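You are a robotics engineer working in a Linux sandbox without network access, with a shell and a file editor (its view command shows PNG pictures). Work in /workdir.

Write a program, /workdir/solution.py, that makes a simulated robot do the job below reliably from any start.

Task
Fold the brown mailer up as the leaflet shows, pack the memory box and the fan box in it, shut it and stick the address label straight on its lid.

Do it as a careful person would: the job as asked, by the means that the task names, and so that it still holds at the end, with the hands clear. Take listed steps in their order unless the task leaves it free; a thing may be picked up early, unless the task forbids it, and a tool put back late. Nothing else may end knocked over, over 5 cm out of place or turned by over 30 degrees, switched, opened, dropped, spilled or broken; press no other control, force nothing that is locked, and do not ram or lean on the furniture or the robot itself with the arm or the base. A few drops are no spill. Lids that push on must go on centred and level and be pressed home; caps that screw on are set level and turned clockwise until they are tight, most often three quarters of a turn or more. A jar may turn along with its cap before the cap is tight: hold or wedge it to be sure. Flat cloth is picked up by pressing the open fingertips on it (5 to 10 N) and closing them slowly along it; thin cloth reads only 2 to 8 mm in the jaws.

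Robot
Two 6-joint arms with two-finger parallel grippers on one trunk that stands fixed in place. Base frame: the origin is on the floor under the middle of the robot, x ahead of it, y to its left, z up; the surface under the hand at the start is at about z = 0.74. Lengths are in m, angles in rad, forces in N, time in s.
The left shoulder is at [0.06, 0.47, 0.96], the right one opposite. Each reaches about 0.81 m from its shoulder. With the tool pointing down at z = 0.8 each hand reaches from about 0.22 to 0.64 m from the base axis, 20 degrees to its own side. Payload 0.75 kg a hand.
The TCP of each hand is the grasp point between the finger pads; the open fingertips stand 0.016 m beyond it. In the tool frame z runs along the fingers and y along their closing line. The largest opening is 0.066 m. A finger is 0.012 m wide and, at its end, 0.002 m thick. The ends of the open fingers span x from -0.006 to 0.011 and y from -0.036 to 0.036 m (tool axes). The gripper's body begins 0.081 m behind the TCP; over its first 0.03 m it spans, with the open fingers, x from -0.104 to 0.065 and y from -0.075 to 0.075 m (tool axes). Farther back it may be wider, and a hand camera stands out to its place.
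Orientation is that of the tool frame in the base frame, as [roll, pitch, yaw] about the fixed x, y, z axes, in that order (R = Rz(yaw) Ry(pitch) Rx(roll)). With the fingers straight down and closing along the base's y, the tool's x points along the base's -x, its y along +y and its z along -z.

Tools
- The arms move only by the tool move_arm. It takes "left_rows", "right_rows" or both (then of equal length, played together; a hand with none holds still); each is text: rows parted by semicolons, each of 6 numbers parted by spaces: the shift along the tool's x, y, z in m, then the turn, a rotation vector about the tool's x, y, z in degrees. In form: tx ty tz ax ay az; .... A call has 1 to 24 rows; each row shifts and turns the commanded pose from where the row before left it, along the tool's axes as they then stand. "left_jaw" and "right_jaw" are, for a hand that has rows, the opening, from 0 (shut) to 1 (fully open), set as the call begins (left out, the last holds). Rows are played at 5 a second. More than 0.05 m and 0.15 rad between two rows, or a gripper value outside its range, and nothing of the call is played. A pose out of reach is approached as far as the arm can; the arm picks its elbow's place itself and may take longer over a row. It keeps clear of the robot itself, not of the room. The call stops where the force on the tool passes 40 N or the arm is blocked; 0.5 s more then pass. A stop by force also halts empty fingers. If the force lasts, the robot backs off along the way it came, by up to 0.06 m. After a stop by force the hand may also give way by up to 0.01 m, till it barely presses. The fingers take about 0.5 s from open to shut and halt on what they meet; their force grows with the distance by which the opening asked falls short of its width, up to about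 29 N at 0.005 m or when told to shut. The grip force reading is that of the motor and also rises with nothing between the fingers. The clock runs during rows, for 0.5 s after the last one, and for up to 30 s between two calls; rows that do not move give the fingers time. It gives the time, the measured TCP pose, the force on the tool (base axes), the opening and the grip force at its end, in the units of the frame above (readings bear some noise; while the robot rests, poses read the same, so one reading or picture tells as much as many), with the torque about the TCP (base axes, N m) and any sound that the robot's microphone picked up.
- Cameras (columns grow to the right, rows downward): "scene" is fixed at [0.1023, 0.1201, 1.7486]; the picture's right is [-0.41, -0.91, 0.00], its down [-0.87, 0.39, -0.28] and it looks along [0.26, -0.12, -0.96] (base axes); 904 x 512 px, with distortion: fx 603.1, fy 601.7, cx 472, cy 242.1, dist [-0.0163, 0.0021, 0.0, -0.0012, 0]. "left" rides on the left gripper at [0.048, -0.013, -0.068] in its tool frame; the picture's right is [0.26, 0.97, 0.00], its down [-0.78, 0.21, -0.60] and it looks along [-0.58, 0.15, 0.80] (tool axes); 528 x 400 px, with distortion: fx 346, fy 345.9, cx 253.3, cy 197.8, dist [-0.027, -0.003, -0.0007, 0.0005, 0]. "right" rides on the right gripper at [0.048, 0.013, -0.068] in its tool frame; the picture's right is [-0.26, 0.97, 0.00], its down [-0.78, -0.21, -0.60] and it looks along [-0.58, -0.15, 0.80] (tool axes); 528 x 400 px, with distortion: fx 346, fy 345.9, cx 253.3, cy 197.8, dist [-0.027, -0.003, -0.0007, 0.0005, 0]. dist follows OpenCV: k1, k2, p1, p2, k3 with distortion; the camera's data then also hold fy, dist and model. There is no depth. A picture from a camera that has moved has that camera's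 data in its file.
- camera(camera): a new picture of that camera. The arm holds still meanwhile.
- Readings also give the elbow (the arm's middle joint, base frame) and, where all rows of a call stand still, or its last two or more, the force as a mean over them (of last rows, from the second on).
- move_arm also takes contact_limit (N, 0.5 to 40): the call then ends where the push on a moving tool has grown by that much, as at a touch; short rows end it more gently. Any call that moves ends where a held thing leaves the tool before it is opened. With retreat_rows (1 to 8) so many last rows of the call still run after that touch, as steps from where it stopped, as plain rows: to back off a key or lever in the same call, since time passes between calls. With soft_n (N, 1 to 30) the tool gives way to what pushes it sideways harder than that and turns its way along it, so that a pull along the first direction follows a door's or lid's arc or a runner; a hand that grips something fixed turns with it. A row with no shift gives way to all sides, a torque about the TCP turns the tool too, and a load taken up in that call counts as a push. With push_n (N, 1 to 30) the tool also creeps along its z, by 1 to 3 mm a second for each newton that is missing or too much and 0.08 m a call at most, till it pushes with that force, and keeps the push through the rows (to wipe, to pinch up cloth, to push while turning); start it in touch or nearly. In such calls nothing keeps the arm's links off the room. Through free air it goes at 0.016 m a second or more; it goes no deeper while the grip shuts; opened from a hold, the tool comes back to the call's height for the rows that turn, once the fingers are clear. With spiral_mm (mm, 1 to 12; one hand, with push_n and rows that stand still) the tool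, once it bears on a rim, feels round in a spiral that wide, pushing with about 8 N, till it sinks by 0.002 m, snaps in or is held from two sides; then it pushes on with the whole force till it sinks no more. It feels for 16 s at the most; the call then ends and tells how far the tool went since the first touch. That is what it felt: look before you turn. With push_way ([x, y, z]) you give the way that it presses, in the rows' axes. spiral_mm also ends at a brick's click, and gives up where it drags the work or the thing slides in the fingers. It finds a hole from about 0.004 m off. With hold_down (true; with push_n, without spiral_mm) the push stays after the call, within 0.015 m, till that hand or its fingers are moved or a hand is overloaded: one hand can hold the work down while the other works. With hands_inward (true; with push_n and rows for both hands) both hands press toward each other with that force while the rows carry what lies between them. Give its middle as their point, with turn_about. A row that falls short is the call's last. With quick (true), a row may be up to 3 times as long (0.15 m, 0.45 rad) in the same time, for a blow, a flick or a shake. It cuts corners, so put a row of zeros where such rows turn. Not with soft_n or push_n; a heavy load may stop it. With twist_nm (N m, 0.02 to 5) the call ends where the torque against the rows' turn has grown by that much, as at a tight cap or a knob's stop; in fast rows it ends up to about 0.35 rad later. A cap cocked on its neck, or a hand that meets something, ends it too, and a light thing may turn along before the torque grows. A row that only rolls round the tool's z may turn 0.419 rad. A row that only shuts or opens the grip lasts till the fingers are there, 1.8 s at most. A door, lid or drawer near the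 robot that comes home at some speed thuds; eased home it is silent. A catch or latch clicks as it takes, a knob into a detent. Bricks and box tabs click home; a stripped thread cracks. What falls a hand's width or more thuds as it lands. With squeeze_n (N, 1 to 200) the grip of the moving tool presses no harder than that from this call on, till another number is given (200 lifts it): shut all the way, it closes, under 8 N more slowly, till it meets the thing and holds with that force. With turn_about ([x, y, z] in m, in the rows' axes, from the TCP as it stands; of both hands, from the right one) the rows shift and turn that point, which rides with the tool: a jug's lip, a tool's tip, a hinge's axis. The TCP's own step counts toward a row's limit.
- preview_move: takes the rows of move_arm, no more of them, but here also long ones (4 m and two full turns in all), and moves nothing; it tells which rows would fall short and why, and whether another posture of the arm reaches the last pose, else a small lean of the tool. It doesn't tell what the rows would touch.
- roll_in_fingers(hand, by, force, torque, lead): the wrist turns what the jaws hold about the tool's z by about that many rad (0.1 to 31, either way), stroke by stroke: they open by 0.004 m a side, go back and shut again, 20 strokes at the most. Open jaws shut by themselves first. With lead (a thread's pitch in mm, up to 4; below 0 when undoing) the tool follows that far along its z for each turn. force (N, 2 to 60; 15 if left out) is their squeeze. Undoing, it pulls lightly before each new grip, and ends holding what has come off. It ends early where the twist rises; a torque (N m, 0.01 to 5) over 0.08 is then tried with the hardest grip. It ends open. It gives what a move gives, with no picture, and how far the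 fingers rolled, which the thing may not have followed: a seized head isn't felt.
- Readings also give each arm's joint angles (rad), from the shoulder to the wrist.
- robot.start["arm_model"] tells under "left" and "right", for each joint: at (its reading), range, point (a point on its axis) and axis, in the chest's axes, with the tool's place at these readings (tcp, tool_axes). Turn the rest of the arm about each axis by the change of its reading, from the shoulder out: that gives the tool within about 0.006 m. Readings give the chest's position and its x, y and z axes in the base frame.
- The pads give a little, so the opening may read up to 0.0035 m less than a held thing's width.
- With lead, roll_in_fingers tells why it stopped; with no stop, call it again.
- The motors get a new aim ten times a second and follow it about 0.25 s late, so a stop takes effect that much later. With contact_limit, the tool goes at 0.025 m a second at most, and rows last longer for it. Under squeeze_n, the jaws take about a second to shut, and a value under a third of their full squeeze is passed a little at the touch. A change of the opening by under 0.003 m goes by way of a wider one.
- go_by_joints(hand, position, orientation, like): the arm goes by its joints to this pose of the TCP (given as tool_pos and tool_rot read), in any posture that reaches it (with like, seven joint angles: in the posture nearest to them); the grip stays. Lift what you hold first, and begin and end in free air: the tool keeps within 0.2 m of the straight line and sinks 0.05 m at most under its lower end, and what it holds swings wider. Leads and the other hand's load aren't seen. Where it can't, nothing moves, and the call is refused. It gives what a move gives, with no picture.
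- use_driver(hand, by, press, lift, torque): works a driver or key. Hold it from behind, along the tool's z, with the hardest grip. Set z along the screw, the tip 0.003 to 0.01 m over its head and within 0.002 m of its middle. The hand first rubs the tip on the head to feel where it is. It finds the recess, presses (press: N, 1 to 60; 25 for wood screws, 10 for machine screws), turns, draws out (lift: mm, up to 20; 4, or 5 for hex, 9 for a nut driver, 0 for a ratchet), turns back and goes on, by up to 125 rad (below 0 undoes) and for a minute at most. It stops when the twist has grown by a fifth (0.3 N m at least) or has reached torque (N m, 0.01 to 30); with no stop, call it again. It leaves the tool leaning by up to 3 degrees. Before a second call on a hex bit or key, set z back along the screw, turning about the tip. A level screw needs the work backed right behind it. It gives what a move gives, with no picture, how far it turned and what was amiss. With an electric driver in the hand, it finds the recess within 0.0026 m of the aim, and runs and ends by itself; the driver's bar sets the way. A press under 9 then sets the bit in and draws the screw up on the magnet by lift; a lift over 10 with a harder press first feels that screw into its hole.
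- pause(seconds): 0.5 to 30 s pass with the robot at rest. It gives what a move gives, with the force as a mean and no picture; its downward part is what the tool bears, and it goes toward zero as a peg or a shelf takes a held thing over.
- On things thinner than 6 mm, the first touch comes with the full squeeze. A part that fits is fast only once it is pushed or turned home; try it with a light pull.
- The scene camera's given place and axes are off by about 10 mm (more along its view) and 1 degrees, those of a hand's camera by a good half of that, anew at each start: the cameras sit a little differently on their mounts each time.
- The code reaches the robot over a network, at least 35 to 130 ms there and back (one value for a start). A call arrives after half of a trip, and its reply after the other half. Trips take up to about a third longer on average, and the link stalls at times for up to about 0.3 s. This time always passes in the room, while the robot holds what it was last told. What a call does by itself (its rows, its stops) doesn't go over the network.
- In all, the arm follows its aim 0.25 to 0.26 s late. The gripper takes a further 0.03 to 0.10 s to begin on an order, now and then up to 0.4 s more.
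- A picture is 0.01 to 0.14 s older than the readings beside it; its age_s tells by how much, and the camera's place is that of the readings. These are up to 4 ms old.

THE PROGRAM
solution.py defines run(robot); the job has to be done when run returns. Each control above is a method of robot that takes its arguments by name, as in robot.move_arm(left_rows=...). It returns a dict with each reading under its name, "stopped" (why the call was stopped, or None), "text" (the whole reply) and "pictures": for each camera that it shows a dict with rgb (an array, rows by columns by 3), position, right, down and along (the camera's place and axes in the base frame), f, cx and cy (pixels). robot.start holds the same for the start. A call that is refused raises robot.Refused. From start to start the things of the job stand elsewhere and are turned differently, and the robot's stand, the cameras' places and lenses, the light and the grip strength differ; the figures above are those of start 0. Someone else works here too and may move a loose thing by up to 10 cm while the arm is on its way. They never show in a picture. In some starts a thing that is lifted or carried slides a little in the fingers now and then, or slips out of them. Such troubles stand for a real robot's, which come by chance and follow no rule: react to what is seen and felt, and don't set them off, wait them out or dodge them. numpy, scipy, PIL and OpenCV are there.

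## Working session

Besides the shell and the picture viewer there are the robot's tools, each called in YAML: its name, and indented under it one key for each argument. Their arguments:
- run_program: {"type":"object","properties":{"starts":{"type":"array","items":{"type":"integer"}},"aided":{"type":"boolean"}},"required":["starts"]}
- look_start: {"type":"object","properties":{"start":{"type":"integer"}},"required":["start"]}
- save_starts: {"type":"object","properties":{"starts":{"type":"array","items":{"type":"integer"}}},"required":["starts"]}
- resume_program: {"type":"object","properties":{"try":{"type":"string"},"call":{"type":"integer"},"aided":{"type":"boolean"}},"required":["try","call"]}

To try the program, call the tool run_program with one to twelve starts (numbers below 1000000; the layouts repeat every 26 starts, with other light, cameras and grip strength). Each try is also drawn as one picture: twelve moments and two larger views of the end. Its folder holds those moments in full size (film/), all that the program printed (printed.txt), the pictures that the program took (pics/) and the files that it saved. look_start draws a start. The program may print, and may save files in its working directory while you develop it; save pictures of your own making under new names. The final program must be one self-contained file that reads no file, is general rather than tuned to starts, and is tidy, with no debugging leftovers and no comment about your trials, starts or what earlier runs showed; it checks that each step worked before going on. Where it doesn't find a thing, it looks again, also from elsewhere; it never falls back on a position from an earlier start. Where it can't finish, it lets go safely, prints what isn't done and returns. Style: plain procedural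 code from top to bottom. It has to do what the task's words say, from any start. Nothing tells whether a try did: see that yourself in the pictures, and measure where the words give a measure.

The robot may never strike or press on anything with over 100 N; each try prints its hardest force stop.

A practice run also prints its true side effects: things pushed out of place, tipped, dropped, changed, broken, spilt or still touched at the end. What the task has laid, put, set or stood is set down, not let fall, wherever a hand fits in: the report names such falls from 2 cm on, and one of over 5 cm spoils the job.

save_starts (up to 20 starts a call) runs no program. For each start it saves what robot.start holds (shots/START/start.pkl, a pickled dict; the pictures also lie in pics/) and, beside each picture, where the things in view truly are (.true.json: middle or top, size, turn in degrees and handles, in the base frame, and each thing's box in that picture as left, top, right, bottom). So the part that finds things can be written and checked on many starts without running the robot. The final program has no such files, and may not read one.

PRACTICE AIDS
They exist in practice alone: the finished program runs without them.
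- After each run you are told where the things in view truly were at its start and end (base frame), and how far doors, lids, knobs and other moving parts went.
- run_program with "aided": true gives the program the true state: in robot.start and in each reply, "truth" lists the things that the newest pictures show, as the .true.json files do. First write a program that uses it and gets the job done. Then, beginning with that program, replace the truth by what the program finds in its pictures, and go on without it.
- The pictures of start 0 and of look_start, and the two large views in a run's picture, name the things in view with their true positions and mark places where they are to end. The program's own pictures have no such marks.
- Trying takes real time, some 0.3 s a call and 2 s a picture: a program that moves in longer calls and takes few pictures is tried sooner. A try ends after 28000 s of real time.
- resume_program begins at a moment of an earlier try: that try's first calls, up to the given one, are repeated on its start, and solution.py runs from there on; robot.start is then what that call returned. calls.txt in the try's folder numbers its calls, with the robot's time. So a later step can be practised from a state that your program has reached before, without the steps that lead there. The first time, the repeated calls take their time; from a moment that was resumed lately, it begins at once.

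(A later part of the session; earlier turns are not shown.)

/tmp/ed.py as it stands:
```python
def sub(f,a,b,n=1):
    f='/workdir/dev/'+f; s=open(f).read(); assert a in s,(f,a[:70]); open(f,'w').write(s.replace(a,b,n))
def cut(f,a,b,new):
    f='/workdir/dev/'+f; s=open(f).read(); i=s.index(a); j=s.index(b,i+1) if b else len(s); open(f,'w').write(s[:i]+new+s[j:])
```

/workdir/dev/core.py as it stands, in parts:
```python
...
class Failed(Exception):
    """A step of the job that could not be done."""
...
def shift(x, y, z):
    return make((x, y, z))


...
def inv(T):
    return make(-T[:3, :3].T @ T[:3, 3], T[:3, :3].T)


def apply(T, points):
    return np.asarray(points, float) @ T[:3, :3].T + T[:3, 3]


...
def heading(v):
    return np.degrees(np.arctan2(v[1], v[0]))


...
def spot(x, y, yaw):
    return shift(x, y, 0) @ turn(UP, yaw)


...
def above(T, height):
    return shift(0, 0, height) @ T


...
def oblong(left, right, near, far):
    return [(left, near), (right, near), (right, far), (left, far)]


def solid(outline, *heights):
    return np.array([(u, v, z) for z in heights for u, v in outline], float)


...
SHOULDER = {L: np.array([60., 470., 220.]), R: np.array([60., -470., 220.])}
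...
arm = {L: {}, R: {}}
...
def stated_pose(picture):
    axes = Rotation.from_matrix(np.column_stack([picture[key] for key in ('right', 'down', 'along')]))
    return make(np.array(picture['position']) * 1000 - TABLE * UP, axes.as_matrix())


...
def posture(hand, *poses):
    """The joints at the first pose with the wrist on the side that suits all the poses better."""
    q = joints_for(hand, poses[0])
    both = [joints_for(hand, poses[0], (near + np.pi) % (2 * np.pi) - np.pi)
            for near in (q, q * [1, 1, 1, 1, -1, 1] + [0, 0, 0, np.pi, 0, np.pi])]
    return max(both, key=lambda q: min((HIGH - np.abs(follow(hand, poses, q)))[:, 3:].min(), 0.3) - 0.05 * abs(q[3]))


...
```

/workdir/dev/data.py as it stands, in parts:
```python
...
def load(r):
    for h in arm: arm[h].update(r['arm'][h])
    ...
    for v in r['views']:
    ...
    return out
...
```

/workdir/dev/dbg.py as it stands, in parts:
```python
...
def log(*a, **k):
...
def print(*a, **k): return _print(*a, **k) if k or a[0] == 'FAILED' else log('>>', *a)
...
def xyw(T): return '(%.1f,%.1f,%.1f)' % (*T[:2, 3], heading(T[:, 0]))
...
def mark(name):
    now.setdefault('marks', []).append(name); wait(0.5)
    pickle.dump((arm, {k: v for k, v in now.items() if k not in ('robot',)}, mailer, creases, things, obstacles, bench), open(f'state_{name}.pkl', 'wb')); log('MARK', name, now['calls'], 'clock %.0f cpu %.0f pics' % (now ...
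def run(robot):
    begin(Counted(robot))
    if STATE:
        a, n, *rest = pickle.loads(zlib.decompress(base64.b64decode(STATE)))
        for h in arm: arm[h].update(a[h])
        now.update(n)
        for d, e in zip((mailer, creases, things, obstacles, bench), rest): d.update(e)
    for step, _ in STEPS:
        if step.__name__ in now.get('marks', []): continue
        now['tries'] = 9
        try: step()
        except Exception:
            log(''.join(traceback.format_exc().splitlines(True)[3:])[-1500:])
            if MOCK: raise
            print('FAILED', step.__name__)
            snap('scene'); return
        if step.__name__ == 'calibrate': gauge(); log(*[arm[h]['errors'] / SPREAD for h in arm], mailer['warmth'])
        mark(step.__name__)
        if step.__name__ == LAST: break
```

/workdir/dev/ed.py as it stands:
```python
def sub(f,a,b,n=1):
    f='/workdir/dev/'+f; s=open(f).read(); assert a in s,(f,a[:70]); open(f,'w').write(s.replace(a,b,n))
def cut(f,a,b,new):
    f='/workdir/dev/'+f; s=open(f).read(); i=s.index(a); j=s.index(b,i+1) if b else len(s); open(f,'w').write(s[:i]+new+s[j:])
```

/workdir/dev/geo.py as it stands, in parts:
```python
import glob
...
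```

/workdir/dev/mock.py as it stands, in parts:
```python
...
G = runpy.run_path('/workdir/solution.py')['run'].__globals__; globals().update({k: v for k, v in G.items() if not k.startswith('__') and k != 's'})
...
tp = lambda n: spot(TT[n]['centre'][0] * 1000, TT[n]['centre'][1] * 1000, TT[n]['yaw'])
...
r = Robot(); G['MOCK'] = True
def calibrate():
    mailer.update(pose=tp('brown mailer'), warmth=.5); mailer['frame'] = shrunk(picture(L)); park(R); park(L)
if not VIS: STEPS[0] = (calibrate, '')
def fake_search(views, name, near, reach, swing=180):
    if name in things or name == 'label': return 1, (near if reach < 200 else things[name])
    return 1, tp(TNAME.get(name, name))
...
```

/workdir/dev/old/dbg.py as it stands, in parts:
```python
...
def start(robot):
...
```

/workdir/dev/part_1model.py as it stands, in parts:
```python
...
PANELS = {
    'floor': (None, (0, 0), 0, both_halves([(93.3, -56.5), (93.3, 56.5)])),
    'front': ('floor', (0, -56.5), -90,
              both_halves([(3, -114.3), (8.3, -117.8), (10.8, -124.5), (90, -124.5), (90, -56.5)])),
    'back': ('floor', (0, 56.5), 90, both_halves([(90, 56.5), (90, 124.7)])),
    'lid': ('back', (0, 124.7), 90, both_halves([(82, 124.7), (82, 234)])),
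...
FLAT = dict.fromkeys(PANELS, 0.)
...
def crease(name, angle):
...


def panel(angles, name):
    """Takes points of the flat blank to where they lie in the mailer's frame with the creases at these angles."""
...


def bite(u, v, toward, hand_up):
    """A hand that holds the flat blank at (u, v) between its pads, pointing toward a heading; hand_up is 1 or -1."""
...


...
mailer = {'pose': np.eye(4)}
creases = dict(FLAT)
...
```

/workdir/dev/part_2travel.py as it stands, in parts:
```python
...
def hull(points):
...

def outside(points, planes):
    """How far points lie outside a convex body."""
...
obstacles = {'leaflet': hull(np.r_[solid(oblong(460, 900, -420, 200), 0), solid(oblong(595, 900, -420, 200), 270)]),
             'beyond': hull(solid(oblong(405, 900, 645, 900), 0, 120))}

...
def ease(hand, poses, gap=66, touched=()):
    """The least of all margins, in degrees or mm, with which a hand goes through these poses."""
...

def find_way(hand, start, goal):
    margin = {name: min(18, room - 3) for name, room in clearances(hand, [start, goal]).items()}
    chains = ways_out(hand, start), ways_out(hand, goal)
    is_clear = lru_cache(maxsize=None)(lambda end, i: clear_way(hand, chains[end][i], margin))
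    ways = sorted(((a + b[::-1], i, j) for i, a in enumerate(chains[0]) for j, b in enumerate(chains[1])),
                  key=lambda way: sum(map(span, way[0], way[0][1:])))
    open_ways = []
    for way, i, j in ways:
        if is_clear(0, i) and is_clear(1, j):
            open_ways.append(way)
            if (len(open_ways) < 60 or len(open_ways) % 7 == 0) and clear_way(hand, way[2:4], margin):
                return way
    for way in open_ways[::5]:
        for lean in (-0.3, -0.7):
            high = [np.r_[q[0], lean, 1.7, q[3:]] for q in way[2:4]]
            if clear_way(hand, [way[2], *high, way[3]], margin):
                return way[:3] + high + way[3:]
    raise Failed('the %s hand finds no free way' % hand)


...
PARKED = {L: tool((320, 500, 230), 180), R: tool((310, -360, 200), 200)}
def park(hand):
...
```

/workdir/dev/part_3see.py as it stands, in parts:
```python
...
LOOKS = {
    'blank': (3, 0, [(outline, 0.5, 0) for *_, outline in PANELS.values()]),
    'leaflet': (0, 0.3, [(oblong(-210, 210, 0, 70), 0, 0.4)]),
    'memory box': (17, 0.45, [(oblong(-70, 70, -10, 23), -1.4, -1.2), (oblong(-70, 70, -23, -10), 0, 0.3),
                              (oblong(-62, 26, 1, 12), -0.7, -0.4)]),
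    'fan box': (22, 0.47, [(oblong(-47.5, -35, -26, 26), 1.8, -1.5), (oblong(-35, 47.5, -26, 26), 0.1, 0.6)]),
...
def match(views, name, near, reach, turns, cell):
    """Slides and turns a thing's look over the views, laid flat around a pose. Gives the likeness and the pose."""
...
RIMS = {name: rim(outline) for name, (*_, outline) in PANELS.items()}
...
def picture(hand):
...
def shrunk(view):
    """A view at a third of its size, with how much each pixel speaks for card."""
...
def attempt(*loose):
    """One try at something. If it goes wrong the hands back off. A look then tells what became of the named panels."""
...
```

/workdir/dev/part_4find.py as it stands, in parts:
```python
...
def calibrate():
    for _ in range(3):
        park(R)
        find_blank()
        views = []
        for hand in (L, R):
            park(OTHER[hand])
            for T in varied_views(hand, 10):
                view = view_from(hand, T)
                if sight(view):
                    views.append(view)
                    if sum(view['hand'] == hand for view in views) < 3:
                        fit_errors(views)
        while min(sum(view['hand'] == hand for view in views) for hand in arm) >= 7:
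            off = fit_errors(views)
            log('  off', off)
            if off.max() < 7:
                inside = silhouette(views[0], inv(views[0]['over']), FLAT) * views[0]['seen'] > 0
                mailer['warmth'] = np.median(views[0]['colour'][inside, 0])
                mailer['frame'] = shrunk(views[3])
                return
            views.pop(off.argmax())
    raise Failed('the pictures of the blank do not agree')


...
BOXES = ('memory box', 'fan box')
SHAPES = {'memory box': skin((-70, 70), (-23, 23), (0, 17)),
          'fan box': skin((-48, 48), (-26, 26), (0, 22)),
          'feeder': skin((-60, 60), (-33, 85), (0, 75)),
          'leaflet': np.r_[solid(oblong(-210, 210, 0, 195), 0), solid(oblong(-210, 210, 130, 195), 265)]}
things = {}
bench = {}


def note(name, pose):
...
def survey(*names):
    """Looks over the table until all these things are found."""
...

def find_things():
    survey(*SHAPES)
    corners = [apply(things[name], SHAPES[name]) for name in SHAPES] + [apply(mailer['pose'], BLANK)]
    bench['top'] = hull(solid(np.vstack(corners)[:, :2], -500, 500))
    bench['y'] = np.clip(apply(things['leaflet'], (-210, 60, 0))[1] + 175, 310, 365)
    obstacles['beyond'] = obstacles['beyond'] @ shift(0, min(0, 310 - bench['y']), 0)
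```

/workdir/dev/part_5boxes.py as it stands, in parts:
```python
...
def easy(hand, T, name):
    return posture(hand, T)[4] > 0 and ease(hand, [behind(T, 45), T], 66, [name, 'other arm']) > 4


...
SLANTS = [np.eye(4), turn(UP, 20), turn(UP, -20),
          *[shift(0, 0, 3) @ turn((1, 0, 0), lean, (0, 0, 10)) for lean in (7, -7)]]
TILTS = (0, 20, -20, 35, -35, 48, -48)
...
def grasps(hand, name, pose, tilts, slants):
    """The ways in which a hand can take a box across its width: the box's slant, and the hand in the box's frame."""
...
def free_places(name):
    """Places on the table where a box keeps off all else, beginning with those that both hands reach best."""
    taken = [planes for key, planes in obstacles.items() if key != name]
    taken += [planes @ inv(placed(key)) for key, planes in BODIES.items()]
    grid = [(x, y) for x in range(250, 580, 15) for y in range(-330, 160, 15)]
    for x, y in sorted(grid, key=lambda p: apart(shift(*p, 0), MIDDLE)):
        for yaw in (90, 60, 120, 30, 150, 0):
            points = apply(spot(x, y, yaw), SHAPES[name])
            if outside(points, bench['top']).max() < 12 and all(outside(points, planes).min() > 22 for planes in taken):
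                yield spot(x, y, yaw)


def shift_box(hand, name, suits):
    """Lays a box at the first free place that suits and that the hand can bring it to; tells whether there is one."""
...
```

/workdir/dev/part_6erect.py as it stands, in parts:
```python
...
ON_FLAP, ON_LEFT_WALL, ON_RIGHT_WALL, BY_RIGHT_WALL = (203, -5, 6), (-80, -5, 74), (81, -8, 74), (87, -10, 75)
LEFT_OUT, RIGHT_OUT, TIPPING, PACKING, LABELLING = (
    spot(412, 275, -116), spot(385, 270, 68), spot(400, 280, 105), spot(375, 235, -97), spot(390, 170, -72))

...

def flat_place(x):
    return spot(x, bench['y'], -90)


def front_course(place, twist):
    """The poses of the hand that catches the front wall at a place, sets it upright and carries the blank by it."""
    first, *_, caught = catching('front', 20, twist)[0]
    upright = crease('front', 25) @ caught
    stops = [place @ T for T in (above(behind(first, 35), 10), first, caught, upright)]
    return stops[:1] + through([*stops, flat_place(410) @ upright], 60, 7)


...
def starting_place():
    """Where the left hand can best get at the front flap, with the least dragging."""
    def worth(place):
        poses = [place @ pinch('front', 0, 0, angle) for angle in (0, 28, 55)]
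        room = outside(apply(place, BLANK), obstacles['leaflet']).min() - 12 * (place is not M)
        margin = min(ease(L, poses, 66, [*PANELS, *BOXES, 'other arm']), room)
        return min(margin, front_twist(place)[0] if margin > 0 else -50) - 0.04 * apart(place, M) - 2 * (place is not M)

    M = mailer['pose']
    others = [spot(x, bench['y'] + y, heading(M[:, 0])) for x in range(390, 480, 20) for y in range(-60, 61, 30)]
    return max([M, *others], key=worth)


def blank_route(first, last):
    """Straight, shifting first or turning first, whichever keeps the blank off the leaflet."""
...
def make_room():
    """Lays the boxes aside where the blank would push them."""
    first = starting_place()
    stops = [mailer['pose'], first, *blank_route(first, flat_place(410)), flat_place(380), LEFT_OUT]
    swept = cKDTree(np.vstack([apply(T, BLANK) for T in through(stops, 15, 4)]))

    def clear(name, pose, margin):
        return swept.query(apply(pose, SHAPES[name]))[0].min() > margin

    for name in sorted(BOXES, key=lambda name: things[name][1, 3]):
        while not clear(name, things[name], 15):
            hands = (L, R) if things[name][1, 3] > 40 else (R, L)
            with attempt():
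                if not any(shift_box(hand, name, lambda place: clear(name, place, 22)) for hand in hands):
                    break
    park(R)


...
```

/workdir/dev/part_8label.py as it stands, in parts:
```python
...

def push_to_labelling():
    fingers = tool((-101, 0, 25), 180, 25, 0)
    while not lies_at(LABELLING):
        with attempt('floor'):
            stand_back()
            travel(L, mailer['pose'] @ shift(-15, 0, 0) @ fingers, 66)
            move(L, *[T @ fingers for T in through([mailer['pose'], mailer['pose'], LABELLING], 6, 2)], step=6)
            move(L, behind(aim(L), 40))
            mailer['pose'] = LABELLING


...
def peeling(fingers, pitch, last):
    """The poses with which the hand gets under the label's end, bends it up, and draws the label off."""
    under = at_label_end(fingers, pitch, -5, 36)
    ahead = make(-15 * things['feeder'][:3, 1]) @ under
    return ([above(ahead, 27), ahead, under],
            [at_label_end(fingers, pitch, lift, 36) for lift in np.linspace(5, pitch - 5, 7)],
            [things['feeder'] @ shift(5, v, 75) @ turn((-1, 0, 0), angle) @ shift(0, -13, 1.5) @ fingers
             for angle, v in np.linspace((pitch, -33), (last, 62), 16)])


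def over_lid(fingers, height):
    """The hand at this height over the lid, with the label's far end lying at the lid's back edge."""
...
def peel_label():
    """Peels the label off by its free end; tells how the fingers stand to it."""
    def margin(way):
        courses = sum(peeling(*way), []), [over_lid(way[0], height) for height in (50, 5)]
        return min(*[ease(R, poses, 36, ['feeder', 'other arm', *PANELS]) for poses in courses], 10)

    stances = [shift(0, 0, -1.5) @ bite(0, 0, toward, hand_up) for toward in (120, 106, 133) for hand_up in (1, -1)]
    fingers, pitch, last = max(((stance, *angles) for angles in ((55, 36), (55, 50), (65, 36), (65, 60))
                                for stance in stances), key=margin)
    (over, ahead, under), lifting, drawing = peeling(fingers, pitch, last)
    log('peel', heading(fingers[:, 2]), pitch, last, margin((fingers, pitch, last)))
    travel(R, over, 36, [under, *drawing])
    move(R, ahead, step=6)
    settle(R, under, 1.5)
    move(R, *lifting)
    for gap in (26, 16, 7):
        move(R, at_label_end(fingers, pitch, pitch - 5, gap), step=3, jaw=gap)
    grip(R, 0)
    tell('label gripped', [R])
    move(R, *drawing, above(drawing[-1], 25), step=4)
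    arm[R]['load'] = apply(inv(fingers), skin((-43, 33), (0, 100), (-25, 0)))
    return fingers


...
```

View /tmp/a.png

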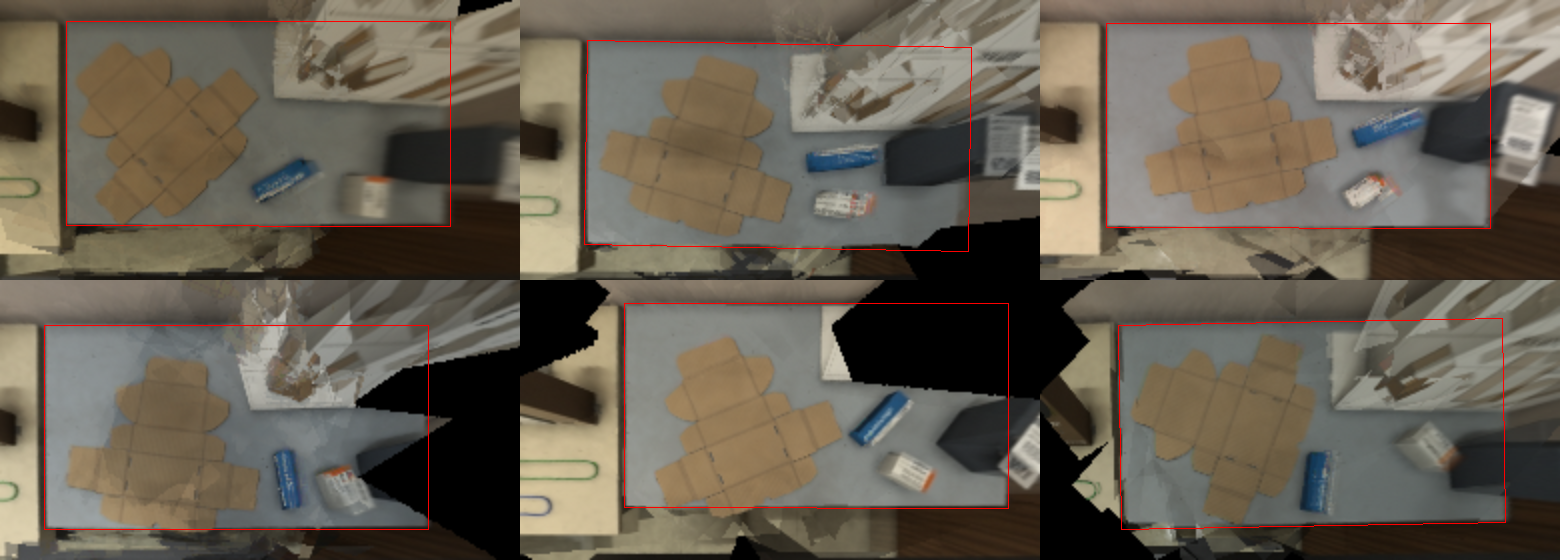

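```bash
cd /workdir/dev; python3 - <<'E'
from ed import *
sub('part_3see.py',"    'leaflet': (0,","    'table': (0, 0.35, [(oblong(-255, 255, -480, 480), -0.3, 0.4)]),\n    'leaflet': (0,")
sub('part_4find.py',"                return\n            views.pop","                return views\n            views.pop")
sub('part_4find.py',"things = {}\nbench = {}\n","things = {}\n")
cut('part_4find.py',"def find_things",None,'''def find_mailer():
    score, things['table'] = match(calibrate(), 'table', spot(500, 160, 0), 140, np.arange(-6, 7), 5)
    log('table %.2f' % score, xyw(things['table']))
    if score < LOOKS['table'][1]:
        raise Failed('the edges of the table are not seen')
    obstacles['beyond'] = hull(apply(things['table'], solid(oblong(-80, 300, 545, 800), 0, 125)))


def find_things():
    survey(*SHAPES)
''')
sub('part_2travel.py',"oblong(405, 900, 645, 900)","oblong(380, 900, 600, 900)")
sub('part_9run.py',"(calibrate,","(find_mailer,")
sub('dbg.py',"== 'calibrate'","== 'find_mailer'"); sub('dbg.py',", bench)",")",9)
sub('part_5boxes.py',"            if outside(points, bench['top']).max() < 12 and all(","            on_table = np.all(np.abs(apply(inv(things['table']), points))[:, :2] < (255, 480))\n            if on_table and all(")
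cut('part_6erect.py',"def flat_place","def front_course",'''def flat_place(x):
    """A place for the flat blank at which the left hand has just room at the table's end."""
    return spot(x, min(things['table'][1, 3] + 218, 355), -90)


def left_out():
    return spot(412, min(things['table'][1, 3] + 186, 290), -116)


''')
sub('part_6erect.py','''LEFT_OUT, RIGHT_OUT, TIPPING, PACKING, LABELLING = (
    spot(412, 275, -116), spot(385, 270, 68), spot(400, 280, 105), spot(375, 235, -97), spot(390, 170, -72))''','''RIGHT_OUT, TIPPING, PACKING = spot(385, 270, 68), spot(400, 280, 105), spot(375, 235, -97)''')
sub('part_6erect.py',"LEFT_OUT","left_out()",9)
sub('part_8label.py',"def push_to","LABELLING = spot(390, 170, -72)\n\n\ndef push_to")
sub('part_6erect.py',"spot(x, bench['y'] + y,","spot(x, flat_place(x)[1, 3] + y,")
sub('part_6erect.py',"flat_place(410) @ upright], 60, 7)","flat_place(410) @ upright], 60, 7) + [flat_place(410) @ crease('front', 58) @ upright]")
sub('part_8label.py',"shift(0, -13, 1.5)","shift(0, -46 - v, 1.5)")
sub('part_2travel.py',"def find_way(hand, start, goal):\n    margin = {name: min(18, room - 3)","def find_way(hand, start, goal, wanted=18):\n    margin = {name: min(wanted, room - 3)")
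sub('part_2travel.py',"    raise Failed('the %s hand finds no free way'","    if wanted > 6:\n        return find_way(hand, start, goal, 6)\n    raise Failed('the %s hand finds no free way'")
sub('part_5boxes.py',"[name, 'other arm']) > 4","[name, 'other arm']) > 2")
cut('mock.py',"def calibrate","def fake_search",'''def calibrate():
    mailer.update(pose=tp('brown mailer'), warmth=.5); mailer['frame'] = shrunk(picture(L)); park(R); park(L)
if not VIS: G['calibrate'] = calibrate
_match = match; G['match'] = lambda v, n, *a: (1, spot(*json.load(open('/workdir/dev/tables.json'))[str(s)], 0)) if n == 'table' else _match(v, n, *a)
''')
E
cat > /tmp/t1.py <<'E'
exec(open('/workdir/dev/data.py').read())
import json
def camera(v): return v['C']
out={}
for s in range(26):
    p=pickle.load(open(f'/workdir/shots/{s}/start.pkl','rb'))['pictures']['scene']; T={t['name']:t for f in glob.glob(f'/workdir/shots/{s}/pics/*.true.json') for t in json.load(open(f))['things']}['brown mailer']
    r,_,b=cv2.split(np.log(np.float32(p['rgb'])+2)); v=dict(C=stated_pose(p),lens=np.array([[p['f'],0,p['cx']],[0,p['fy'],p['cy']],[0,0,1]]),colour=np.dstack([r-b,np.minimum(r,b)]),seen=np.ones_like(r))
    M=spot(T['centre'][0]*1e3,T['centre'][1]*1e3,T['yaw']); a,S=match([v],'blank',M,90,np.arange(-4,5),5); v['C']=M@inv(S)@v['C']
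    sc,B=match([v],'table',spot(500,160,0),110,[0],5); out[s]=[round(B[0,3]),round(B[1,3])]; print(s,out[s],'%.2f'%sc,end='; ')
out.update({7:[540,165],10:[485,165],16:[535,165],21:[480,220],6:[535,70],8:[490,135]}); json.dump(out,open('/workdir/dev/tables.json','w'))
E
python3 /tmp/t1.py; ./b -; ./m all F
```

```text
0 [480, 120] 0.70; 1 [485, 70] 0.61; 2 [585, 220] 0.63; 3 [530, 115] 0.34; 4 [485, 165] 0.42; 5 [440, 65] 0.30; 6 [525, 60] 0.33; 7 [540, 170] 0.73; 8 [545, 105] 0.21; 9 [525, 170] 0.50; 10 [480, 170] 0.57; 11 [480, 220] 0.72; 12 [485, 125] 0.35; 13 [480, 180] 0.32; 14 [485, 70] 0.68; 15 [490, 120] 0.52; 16 [535, 170] 0.83; 17 [485, 120] 0.56; 18 [480, 115] 0.64; 19 [535, 165] 0.49; 20 [485, 60] 0.38; 21 [485, 220] 0.50; 22 [485, 110] 0.71; 23 [530, 170] 0.63; 24 [535, 220] 0.68; 25 [535, 70] 0.53; 22:04:57
1  783/ 10 {SWEPT fold_front: {leaflet: 5}, drag: 96, l:catch<raise_left_side: {beyond: 3}, l:roll_side<fold_left_side: {q5: 1}, l:push_round<fold_right_ears: {beyond: -6}, sets: rm lm rf lf }
0  794/ 11 {r:take_box<bring_box: {wrist: -571}, r:bring_box<shift_box: {wrist: -571}, sets: rf rm lm rf lf , drag: 67, r:peel_label<stick_label: {feeder: 1}}
2  762/ 11 {SWEPT crease_front: {memory box: 0}, SWEPT start_back: {memory box: 0}, SWEPT carry_by_front: {memory box: 8}, SWEPT turn_right_side_out: {memory box: -2}, SWEPT tip_over: {memory box: -2}, sets: lm lm rf lf }
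3  781/ 11 {drag: 66, sets: rm lm rf lf , r:take_box<bring_box: {feeder: 3}}
5 Failed('the right arm does not reach') {drag: 123, l:catch<start_back: {beyond: 2}, l:catch<raise_left_side: {beyond: 3}, l:roll_side<fold_left_side: {q5: 0}, l:take_left_wall<turn_right_side_out: {q5: 2}, l:carry<carry: {q5: 2}, l:push_round<fold_right_ears: {beyond: -29}, sets: rm lm rf lf , r:take_box<bring_box: {feeder: 2}, r:peel_label<stick_label: {feeder: 2, q5: -9}} ['NOT ALLOWED right [ 272.4 -331.7   70.5
4  796/ 11 {sets: rf rm rm lm lf , SWEPT fold_front: {leaflet: 8}, drag: 192}
7  758/ 11 {sets: lm lm rf lf , r:bring_box<shift_box: {wrist: -566}, r:set_down<set_down: {wrist: -568}, r:park<locate: {wrist: -568}}
6  787/ 12 {sets: rm rm lm rf lf , drag: 26, l:catch<raise_left_side: {beyond: 3}, l:roll_side<fold_left_side: {q5: 1}, r:take_box<bring_box: {wrist: -566}}
8  757/ 11 {sets: lm lm rf lf , r:peel_label<stick_label: {feeder: 1}}
9  756/ 11 {sets: lf rm lm lf , drag: 42, r:set_down<set_down: {feeder: 3}}
10  745/ 10 {sets: rm rf lm lf , r:take_box<bring_box: {wrist: -569}, r:bring_box<shift_box: {wrist: -568}, drag: 23, l:take_box<bring_box: {wrist: -569}, l:bring_box<lower_in: {wrist: -569}}
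11  750/ 11 {sets: lm lm lf , drag: 44}
12  783/ 11 {drag: 146, sets: rm lm rf lf , r:peel_label<stick_label: {feeder: 2}}
13  737/ 10 {drag: 103, sets: lm rf lf }
14  785/ 10 {SWEPT fold_front: {leaflet: 5}, drag: 110, l:catch<raise_left_side: {beyond: 3}, l:roll_side<fold_left_side: {q5: 1}, l:push_round<fold_right_ears: {beyond: -6}, sets: rm lm rf lf }
15  752/ 10 {r:take_box<bring_box: {wrist: -566}, r:bring_box<shift_box: {wrist: -566}, sets: rm lm rf lf , drag: 71, r:peel_label<stick_label: {feeder: 1}}
17  732/ 9 {sets: lm rf lf }
16 Failed('it did not work in several tries') {r:take_box<bring_box: {wrist: -570}, r:bring_box<shift_box: {wrist: -568}, sets: rf lm lm lm lm lm lm lm lm } ['NOWAY the left hand finds no free way [47. 50. 63.  0. 66. 47.] [ 42.  10. 121.  -8.  42.', '>> Trying again: the memory box slipped in the fingers']
18  769/ 10 {sets: rm lm rf lf , drag: 33, r:peel_label<stick_label: {feeder: 2}}
19  735/ 9 {sets: lm rf lf }
20 Failed('it did not work in several tries') {drag: 85, l:catch<raise_left_side: {beyond: 3}, l:roll_side<fold_left_side: {q5: -1}, l:back_off<attempt: {q5: 2}} ['NOT ALLOWED left [447.1 318.1  55.3] [ 20.8  19.9 115.9   2.   32.3 173.2]', '>> Trying again: the left arm does not reach']
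21  728/ 9 {sets: lm lm lf , drag: 78}
22  763/ 11 {sets: rm lm rf lf , drag: 14}
23  732/ 10 {drag: 43, sets: rm lm lf , l:take_box<bring_box: {wrist: -568}, l:bring_box<lower_in: {wrist: -568}}
24  753/ 10 {sets: rm lm rf lf }
25  768/ 10 {drag: 30, l:catch<raise_left_side: {beyond: 3}, l:roll_side<fold_left_side: {q5: 1}, sets: rm lm rf lf }
```

```bash
cd /workdir/dev; grep NOWAY /tmp/m16/log.txt | head -1; grep peel /tmp/m5/log.txt | head -1; python3 - <<'E'
from ed import *
sub('part_6erect.py',"    return spot(412, min(things['table'][1, 3] + 186, 290), -116)","    y = min(things['table'][1, 3] + 186, 290)\n    return spot(412, y, heading((412, y, 0) - SHOULDER[L]) - 90)")
sub('part_8label.py',"[under, *drawing])","[ahead, under, *lifting, *drawing])")
cut('part_6erect.py',"    stops = [mailer['pose'], first","\n    def clear",'''    legs = [([mailer['pose'], first], {}),
            ([first, *blank_route(first, flat_place(410)), flat_place(380)], {'front': 90}),
            ([flat_place(380), left_out()], {'front': 90, 'back': 90})]
    swept = cKDTree(np.vstack([apply(T @ panel({**FLAT, **angles}, name), RIMS[name][0][::3])
                               for stops, angles in legs for T in through(stops, 15, 4) for name in PANELS]))
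''')
import json
t=json.load(open('tables.json')); json.dump({k:[max(485,35+50*round((x-35)/50)),20+50*round((y-20)/50)] for k,(x,y) in t.items()},open('tables.json','w'))
E
./b -; ./m "2 5 20 1" F
```

```text
NOWAY the left hand finds no free way [47. 50. 63.  0. 66. 47.] [ 42.  10. 121.  -8.  42. 130.] [{'table': 22, 'memory box': 5, 'back': 15, 'lid': 6, 'tuck': 25, 'right back ear': 16, 'right outer': 12, 'right top': 14, 'right inner': 16, 'right wing': 2}, {'front': 17, 'left front ear': 20, 'left outer': 23, 'left top': 18, 'left inner': 18, 'right front ear': 20, 'right outer': 23, 'right top': 18, 'right inner': 18, 'right wing': 17}]
peel 106.0 65 60 4.338042815206167
22:07:42
5 Failed('the right arm does not reach') {drag: 128, l:nudge_walls<fold_left_side: {wrist: -579}, l:push_round<fold_right_ears: {beyond: -6}, sets: rm lm rf lf , r:take_box<bring_box: {feeder: 2}, r:peel_label<stick_label: {feeder: 2, q5: -9}} ['NOT ALLOWED right [ 272.4 -331.7   70.5] [  31.4   -9.6  161.8  117.8    3.2 -182.3]']
2  786/ 10 {sets: lm lm lm rf lf }
20  777/ 10 {drag: 90, l:nudge_walls<fold_left_side: {wrist: -579}, l:push_round<fold_right_ears: {beyond: -6}, sets: rm lm rf lf }
1  784/ 10 {SWEPT fold_front: {leaflet: 5}, drag: 96, l:nudge_walls<fold_left_side: {wrist: -579}, l:push_round<fold_right_ears: {beyond: -6}, sets: rm lm rf lf }
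```

```bash
cd /workdir/dev; cat > /tmp/t4.py <<'E'
exec(open('/workdir/dev/geo.py').read())
import json
for h in arm: arm[h]['load']=np.zeros((0,3))
arm[L]['q']=posture(L,PARKED[L]); creases.update({n:90 for n in PANELS}); mailer['pose']=LABELLING
TW=(80,92,100,106,120,133,145)
F=lambda t,up=1:shift(0,0,-1.5)@bite(0,0,t,up)
print('lay',[[round(ease(R,[above(over_lid(F(t),50),45),over_lid(F(t),5)],14,PANELS)) for t in TW]])
for s in (5,12,18,15,8,20,0):
    t={t['name']:t for f in glob.glob(f'/workdir/shots/{s}/pics/*.true.json') for t in json.load(open(f))['things']}['address label']; note('feeder',spot(t['centre'][0]*1000,t['centre'][1]*1000,t['yaw']))
    for skip in (['feeder'],['feeder','own arm']):
        print(s,len(skip),*[[max(-20,*[round(ease(R,through(sum(peeling(F(t,up),p,l),[]),5,3),36,skip)) for l in (36,50,62) for up in (1,-1)]) for t in TW] for p in (50,57,65)])
E
python3 /tmp/t4.py
```

```text
lay [[-110, 9, 13, 16, 19, 19, 16]]
5 1 [-5, -2, -20, -20, -20, -20, -12] [7, 9, -7, -19, -20, -13, -10] [19, 19, 7, 5, 3, -3, -3]
5 2 [-5, -2, -5, -8, -12, -12, -12] [7, 9, 7, 4, -6, -11, -10] [19, 19, 7, 5, 5, -3, -3]
12 1 [-5, -2, -5, -8, -12, -19, -20] [7, 9, 7, 4, -6, -12, -12] [20, 22, 19, 15, 5, -9, -12]
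12 2 [-5, -2, -5, -8, -12, -12, -12] [7, 9, 7, 4, -6, -12, -12] [20, 22, 19, 15, 5, -9, -12]
18 1 [-5, -2, -5, -8, -20, -20, -18] [7, 9, 7, 4, -8, -12, -12] [19, 22, 15, 7, 5, -9, -12]
18 2 [-5, -2, -5, -8, -12, -12, -12] [7, 9, 7, 4, -6, -12, -12] [19, 22, 15, 7, 5, -9, -12]
15 1 [-4, -2, -5, -8, -9, -9, -10] [8, 10, 7, 4, -1, -2, -2] [22, 23, 15, 7, 10, 7, 5]
15 2 [-4, -2, -5, -8, -9, -9, -10] [8, 10, 7, 4, -1, -2, -2] [22, 23, 15, 7, 10, 7, 5]
8 1 [-5, -2, -5, -7, -8, -5, 0] [7, 9, 7, 4, 2, 2, 5] [19, 21, 9, 2, 12, 12, 13]
8 2 [-5, -2, -5, -7, -8, -5, 0] [7, 9, 7, 4, 2, 2, 5] [19, 21, 9, 2, 12, 12, 13]
20 1 [18, 15, 13, 11, 1, 0, 5] [29, 26, 19, 12, 14, 14, 14] [41, 26, 14, 6, 17, 18, 20]
20 2 [18, 15, 13, 11, 7, 6, 10] [29, 26, 19, 12, 14, 14, 14] [41, 26, 14, 6, 17, 18, 20]
0 1 [16, 9, 4, 1, -7, -12, -12] [26, 19, 14, 10, 2, -8, -12] [39, 32, 27, 23, 12, 3, -9]
0 2 [16, 9, 4, 1, -7, -12, -12] [26, 19, 14, 10, 2, -8, -12] [39, 32, 27, 23, 12, 3, -9]
```

```bash
cd /workdir/dev; python3 - <<'E'
from ed import *
sub('part_8label.py',"courses = sum(peeling(*way), []),","courses = through(sum(peeling(*way), []), 8, 3),")
sub('part_8label.py',"(120, 106, 133)","(120, 133, 106, 94)")
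sub('part_8label.py',"((55, 36), (55, 50), (65, 36), (65, 60))","product((55, 60, 65), (36, 52))")
sub('part_8label.py',"[ahead, under, *lifting, *drawing])","through([over, ahead, under, *lifting, *drawing], 8, 3))")
cut('part_6erect.py',"    def clear(name, pose, margin)","    park(R)",'''    def suits(name, pose, margin):
        return (swept.query(apply(pose, SHAPES[name]))[0].min() > margin
                and (grasps(R, name, pose, TILTS, SLANTS) or grasps(L, name, pose, (0,), SLANTS[:1])))

    for name in sorted(BOXES, key=lambda name: things[name][1, 3]):
        while not suits(name, things[name], 15):
            hands = (L, R) if things[name][1, 3] > 40 else (R, L)
            with attempt():
                if not any(shift_box(hand, name, lambda place: suits(name, place, 22)) for hand in hands):
                    break
''')
sub('part_6erect.py','Lays the boxes aside where the blank would push them.','Lays a box aside if the blank would push it, or if the folded tray would bar the way to it.')
E
./b -; ./m "5 16 0 3" F
```

```text
22:10:14
5  768/ 10 {drag: 128, l:nudge_walls<fold_left_side: {wrist: -579}, l:push_round<fold_right_ears: {beyond: -6}, sets: rm lm rf lf , r:take_box<bring_box: {feeder: 2}}
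16  766/ 11 {sets: lm rf rm lm lf }
3  780/ 12 {drag: 67, sets: rm lm rf lf , r:take_box<bring_box: {feeder: 3}}
0  807/ 13 {r:take_box<bring_box: {wrist: -571}, r:bring_box<shift_box: {wrist: -571}, sets: rf rm lm rf lf , drag: 67}
```

run_program:
  starts: [26,43,33]
  aided: true

```text
start 26: the program ran to its end; ended at 862 s after 398 calls; force stops 7, the hardest at 49 N; side effects: none; picture: runs/054_start26/film.png
truly, at the start (base frame, m): brown mailer middle [0.372, 0.244, 0.741], turned -90.0 degrees; memory box middle [0.349, -0.075, 0.748], turned 179.0 degrees; brown mailer inside top [0.376, 0.244, 0.743], turned -90.0 degrees; fan box middle [0.486, -0.017, 0.751], turned 91.0 degrees; address label middle [0.357, -0.228, 0.815], turned -115.0 degrees; label feeder middle [0.381, -0.24, 0.777], turned -115.0 degrees; brown mailer right inner wall middle [0.373, 0.042, 0.741], turned to 0.0 degrees (shut 90.0, open 0.0); brown mailer back wall middle [0.463, 0.244, 0.741], turned to -0.0 degrees (shut 90.0, open 0.0); brown mailer left outer wall middle [0.372, 0.371, 0.741], turned to -0.0 degrees (shut 90.0, open 0.0); brown mailer left back ear middle [0.461, 0.359, 0.741], turned to 0.0 degrees (shut 90.0, open 0.0); brown mailer front wall middle [0.282, 0.243, 0.741], turned to 0.0 degrees (shut 90.0, open 0.0); brown mailer right wall top middle [0.373, 0.079, 0.741], turned to 0.0 degrees (shut 90.0, open 0.0); brown mailer left wall top middle [0.372, 0.408, 0.741], turned to 0.0 degrees (shut 90.0, open 0.0); brown mailer left front ear middle [0.283, 0.358, 0.741], turned to -0.0 degrees (shut 90.0, open 0.0); brown mailer right outer wall middle [0.373, 0.116, 0.741], turned to -0.0 degrees (shut 90.0, open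 0.0); brown mailer lid middle [0.552, 0.244, 0.741], turned to -0.0 degrees (shut 90.0, open 0.0)
truly, at the end (base frame, m): brown mailer middle [0.444, 0.246, 0.741], turned -129.0 degrees; memory box middle [0.349, -0.075, 0.748], turned 179.0 degrees; brown mailer inside top [0.447, 0.243, 0.743], turned -129.0 degrees; fan box middle [0.472, -0.056, 0.751], turned 89.0 degrees; address label middle [0.357, -0.228, 0.815], turned -115.0 degrees; brown mailer right inner wall middle [0.318, 0.088, 0.742], turned to 0.2 degrees (shut 90.0, open 0.0); brown mailer right wall top middle [0.341, 0.117, 0.742], turned to -0.2 degrees (shut 90.0, open 0.0); brown mailer right outer wall middle [0.364, 0.146, 0.742], turned to 0.0 degrees (shut 90.0, open 0.0); brown mailer right front ear middle [0.324, 0.195, 0.774], turned to -6.9 degrees (shut 90.0, open 0.0); brown mailer right back ear middle [0.425, 0.115, 0.774], turned to -19.0 degrees (shut 90.0, open 0.0); brown mailer right lid wing middle [0.426, 0.123, 0.864], turned to 0.7 degrees (shut 90.0, open 0.0); brown mailer front wall middle [0.398, 0.282, 0.775], turned to 86.1 degrees (shut 90.0, open 0.0); brown mailer back wall middle [0.49, 0.209, 0.776], turned to 86.5 degrees (shut 90.0, open 0.0); brown mailer lid middle [0.493, 0.206, 0.864], turned to 0.9 degrees (shut 90.0, open 0.0); brown mailer tuck flap middle [0.496, 0.204, 0.949], turned to 0.2 degrees (shut 90.0, open 0.0); brown mailer left front ear middle [0.475, 0.339, 0.776], turned to 84.9 degrees (shut 90.0, open 0.0)
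truly, parts that move: brown mailer right inner wall turns from 90 (shut) to 0 (open) degrees: 0 at the start, -0.1 to 11.9 on the way, 0.2 at the end; brown mailer back wall turns from 90 (shut) to 0 (open) degrees: -0 at the start, -0.1 to 151 on the way, 86.5 at the end; brown mailer left outer wall turns from 90 (shut) to 0 (open) degrees: -0 at the start, -0.6 to 90.4 on the way, 51.3 at the end; brown mailer left back ear turns from 90 (shut) to 0 (open) degrees: 0 at the start, -39.6 to 142.7 on the way, 86.8 at the end; brown mailer front wall turns from 90 (shut) to 0 (open) degrees: 0 at the start, 0 to 145 on the way, 86.1 at the end; brown mailer right wall top turns from 90 (shut) to 0 (open) degrees: 0 at the start, -0.4 to 8.4 on the way, -0.2 at the end; brown mailer left wall top turns from 90 (shut) to 0 (open) degrees: 0 at the start, -0.7 to 105.2 on the way, 50.1 at the end; brown mailer left front ear turns from 90 (shut) to 0 (open) degrees: -0 at the start, -19.2 to 138.4 on the way, 84.9 at the end
FAILED fold_left_side

start 43: the program ran to its end; ended at 849 s after 420 calls; force stops 1, the hardest at 47 N; side effects: none; picture: runs/054_start43/film.png
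truly, at the start (base frame, m): brown mailer middle [0.418, 0.257, 0.741], turned -78.0 degrees; memory box middle [0.375, -0.023, 0.748], turned -9.0 degrees; brown mailer inside top [0.422, 0.258, 0.743], turned -78.0 degrees; fan box middle [0.352, -0.138, 0.751], turned 154.0 degrees; address label middle [0.38, -0.269, 0.815], turned -83.0 degrees; brown mailer right front ear middle [0.354, 0.126, 0.741], turned to -0.0 degrees (shut 90.0, open 0.0); brown mailer front wall middle [0.33, 0.238, 0.741], turned to 0.0 degrees (shut 90.0, open 0.0); brown mailer right outer wall middle [0.444, 0.132, 0.741], turned to -0.0 degrees (shut 90.0, open 0.0); brown mailer right wall top middle [0.452, 0.095, 0.741], turned to 0.0 degrees (shut 90.0, open 0.0); brown mailer right inner wall middle [0.459, 0.059, 0.741], turned to 0.0 degrees (shut 90.0, open 0.0); brown mailer left front ear middle [0.308, 0.351, 0.741], turned to -0.0 degrees (shut 90.0, open 0.0); label feeder middle [0.405, -0.266, 0.777], turned -83.0 degrees; brown mailer right back ear middle [0.529, 0.162, 0.741], turned to 0.0 degrees (shut 90.0, open 0.0); brown mailer back wall middle [0.507, 0.275, 0.741], turned to -0.0 degrees (shut 90.0, open 0.0); brown mailer left outer wall middle [0.392, 0.382, 0.741], turned to -0.0 degrees (shut 90.0, open 0.0); brown mailer left wall top middle [0.385, 0.418, 0.741], turned to 0.0 degrees (shut 90.0, open 0.0)
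truly, at the end (base frame, m): brown mailer middle [0.379, 0.228, 0.762], turned -118.0 degrees; memory box middle [0.375, -0.023, 0.748], turned -9.0 degrees; brown mailer inside top [0.383, 0.227, 0.763], turned -118.0 degrees; fan box middle [0.352, -0.138, 0.751], turned 154.0 degrees; address label middle [0.38, -0.269, 0.815], turned -83.0 degrees; brown mailer tuck flap middle [0.469, 0.231, 0.964], turned to 0.1 degrees (shut 90.0, open 0.0); brown mailer lid middle [0.453, 0.219, 0.881], turned to 0.8 degrees (shut 90.0, open 0.0); brown mailer left lid wing middle [0.502, 0.311, 0.858], turned to 1.2 degrees (shut 90.0, open 0.0); brown mailer right lid wing middle [0.403, 0.126, 0.904], turned to 0.4 degrees (shut 90.0, open 0.0); brown mailer back wall middle [0.436, 0.206, 0.795], turned to 83.6 degrees (shut 90.0, open 0.0); brown mailer front wall middle [0.329, 0.263, 0.794], turned to 83.1 degrees (shut 90.0, open 0.0); brown mailer left back ear middle [0.457, 0.298, 0.776], turned to 84.5 degrees (shut 90.0, open 0.0); brown mailer left inner wall middle [0.449, 0.358, 0.781], turned to 56.0 degrees (shut 90.0, open 0.0); brown mailer left front ear middle [0.395, 0.332, 0.776], turned to 81.6 degrees (shut 90.0, open 0.0); label feeder middle [0.405, -0.266, 0.777], turned -83.0 degrees; brown mailer right back ear middle [0.389, 0.104, 0.817], turned to -17.2 degrees (shut 90.0, open 0.0)
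truly, parts that move: brown mailer right front ear turns from 90 (shut) to 0 (open) degrees: -0 at the start, -20.1 to -0 on the way, -7.2 at the end; brown mailer front wall turns from 90 (shut) to 0 (open) degrees: 0 at the start, 0 to 145.4 on the way, 83.1 at the end; brown mailer right outer wall turns from 90 (shut) to 0 (open) degrees: -0 at the start, -91.4 to 1.6 on the way, -45 at the end; brown mailer right wall top turns from 90 (shut) to 0 (open) degrees: 0 at the start, -0.5 to 8.5 on the way, -0.5 at the end; brown mailer right inner wall turns from 90 (shut) to 0 (open) degrees: 0 at the start, 0 to 80.4 on the way, 33 at the end; brown mailer left front ear turns from 90 (shut) to 0 (open) degrees: -0 at the start, -20.1 to 139.1 on the way, 81.6 at the end; brown mailer right back ear turns from 90 (shut) to 0 (open) degrees: 0 at the start, -36.3 to 0.5 on the way, -17.2 at the end; brown mailer back wall turns from 90 (shut) to 0 (open) degrees: -0 at the start, -0 to 150.2 on the way, 83.6 at the end
FAILED fold_right_ears

start 33: the program ran to its end; ended at 295 s after 188 calls; force stops 0; side effects: none; picture: runs/054_start33/film.png
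truly, at the start (base frame, m): brown mailer middle [0.474, 0.371, 0.741], turned -47.0 degrees; memory box middle [0.388, 0.113, 0.748], turned -60.0 degrees; brown mailer inside top [0.476, 0.374, 0.743], turned -47.0 degrees; fan box middle [0.354, -0.069, 0.751], turned 174.0 degrees; address label middle [0.415, -0.206, 0.815], turned -98.0 degrees; brown mailer front wall middle [0.408, 0.31, 0.741], turned to 0.0 degrees (shut 90.0, open 0.0); brown mailer back wall middle [0.539, 0.434, 0.741], turned to -0.0 degrees (shut 90.0, open 0.0); brown mailer left outer wall middle [0.386, 0.464, 0.741], turned to -0.0 degrees (shut 90.0, open 0.0); brown mailer left front ear middle [0.33, 0.394, 0.741], turned to -0.0 degrees (shut 90.0, open 0.0); brown mailer left back ear middle [0.459, 0.516, 0.741], turned to 0.0 degrees (shut 90.0, open 0.0); brown mailer right outer wall middle [0.561, 0.279, 0.741], turned to -0.0 degrees (shut 90.0, open 0.0); brown mailer left wall top middle [0.36, 0.491, 0.741], turned to 0.0 degrees (shut 90.0, open 0.0); brown mailer right front ear middle [0.488, 0.227, 0.741], turned to -0.0 degrees (shut 90.0, open 0.0); brown mailer right back ear middle [0.617, 0.349, 0.741], turned to 0.0 degrees (shut 90.0, open 0.0); brown mailer lid middle [0.604, 0.495, 0.741], turned to -0.0 degrees (shut 90.0, open 0.0); brown mailer left inner wall middle [0.335, 0.518, 0.741], turned to 0.0 degrees (shut 90.0, open 0.0)
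truly, at the end (base frame, m): brown mailer middle [0.474, 0.371, 0.741], turned -47.0 degrees; memory box middle [0.388, 0.113, 0.748], turned -60.0 degrees; fan box middle [0.354, -0.069, 0.751], turned 174.0 degrees; address label middle [0.415, -0.206, 0.815], turned -98.0 degrees; brown mailer right front ear middle [0.488, 0.227, 0.741], turned to -0.0 degrees (shut 90.0, open 0.0); brown mailer front wall middle [0.408, 0.31, 0.741], turned to 0.0 degrees (shut 90.0, open 0.0); brown mailer right inner wall middle [0.612, 0.225, 0.741], turned to 0.0 degrees (shut 90.0, open 0.0); brown mailer left front ear middle [0.33, 0.394, 0.741], turned to -0.0 degrees (shut 90.0, open 0.0); label feeder middle [0.44, -0.21, 0.777], turned -98.0 degrees; mailer leaflet middle [0.682, -0.086, 0.873], turned -93.0 degrees; brown mailer left outer wall middle [0.386, 0.464, 0.741], turned to -0.0 degrees (shut 90.0, open 0.0); brown mailer back wall middle [0.539, 0.434, 0.741], turned to -0.0 degrees (shut 90.0, open 0.0); brown mailer left wall top middle [0.36, 0.491, 0.741], turned to 0.0 degrees (shut 90.0, open 0.0); brown mailer left inner wall middle [0.335, 0.518, 0.741], turned to 0.0 degrees (shut 90.0, open 0.0); brown mailer left back ear middle [0.459, 0.516, 0.741], turned to 0.0 degrees (shut 90.0, open 0.0); brown mailer right lid wing middle [0.678, 0.417, 0.741], turned to 0.0 degrees (shut 90.0, open 0.0)
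truly, parts that move: brown mailer front wall turns from 90 (shut) to 0 (open) degrees: 0 at the start, 0 to 0 on the way, 0 at the end; brown mailer back wall turns from 90 (shut) to 0 (open) degrees: -0 at the start, -0 to -0 on the way, -0 at the end; brown mailer left outer wall turns from 90 (shut) to 0 (open) degrees: -0 at the start, -0 to -0 on the way, -0 at the end; brown mailer left front ear turns from 90 (shut) to 0 (open) degrees: -0 at the start, -0 to -0 on the way, -0 at the end; brown mailer left back ear turns from 90 (shut) to 0 (open) degrees: 0 at the start, 0 to 0 on the way, 0 at the end; brown mailer right outer wall turns from 90 (shut) to 0 (open) degrees: -0 at the start, -0 to -0 on the way, -0 at the end; brown mailer left wall top turns from 90 (shut) to 0 (open) degrees: 0 at the start, 0 to 0 on the way, 0 at the end; brown mailer right front ear turns from 90 (shut) to 0 (open) degrees: -0 at the start, -0 to -0 on the way, -0 at the end
FAILED make_room
```

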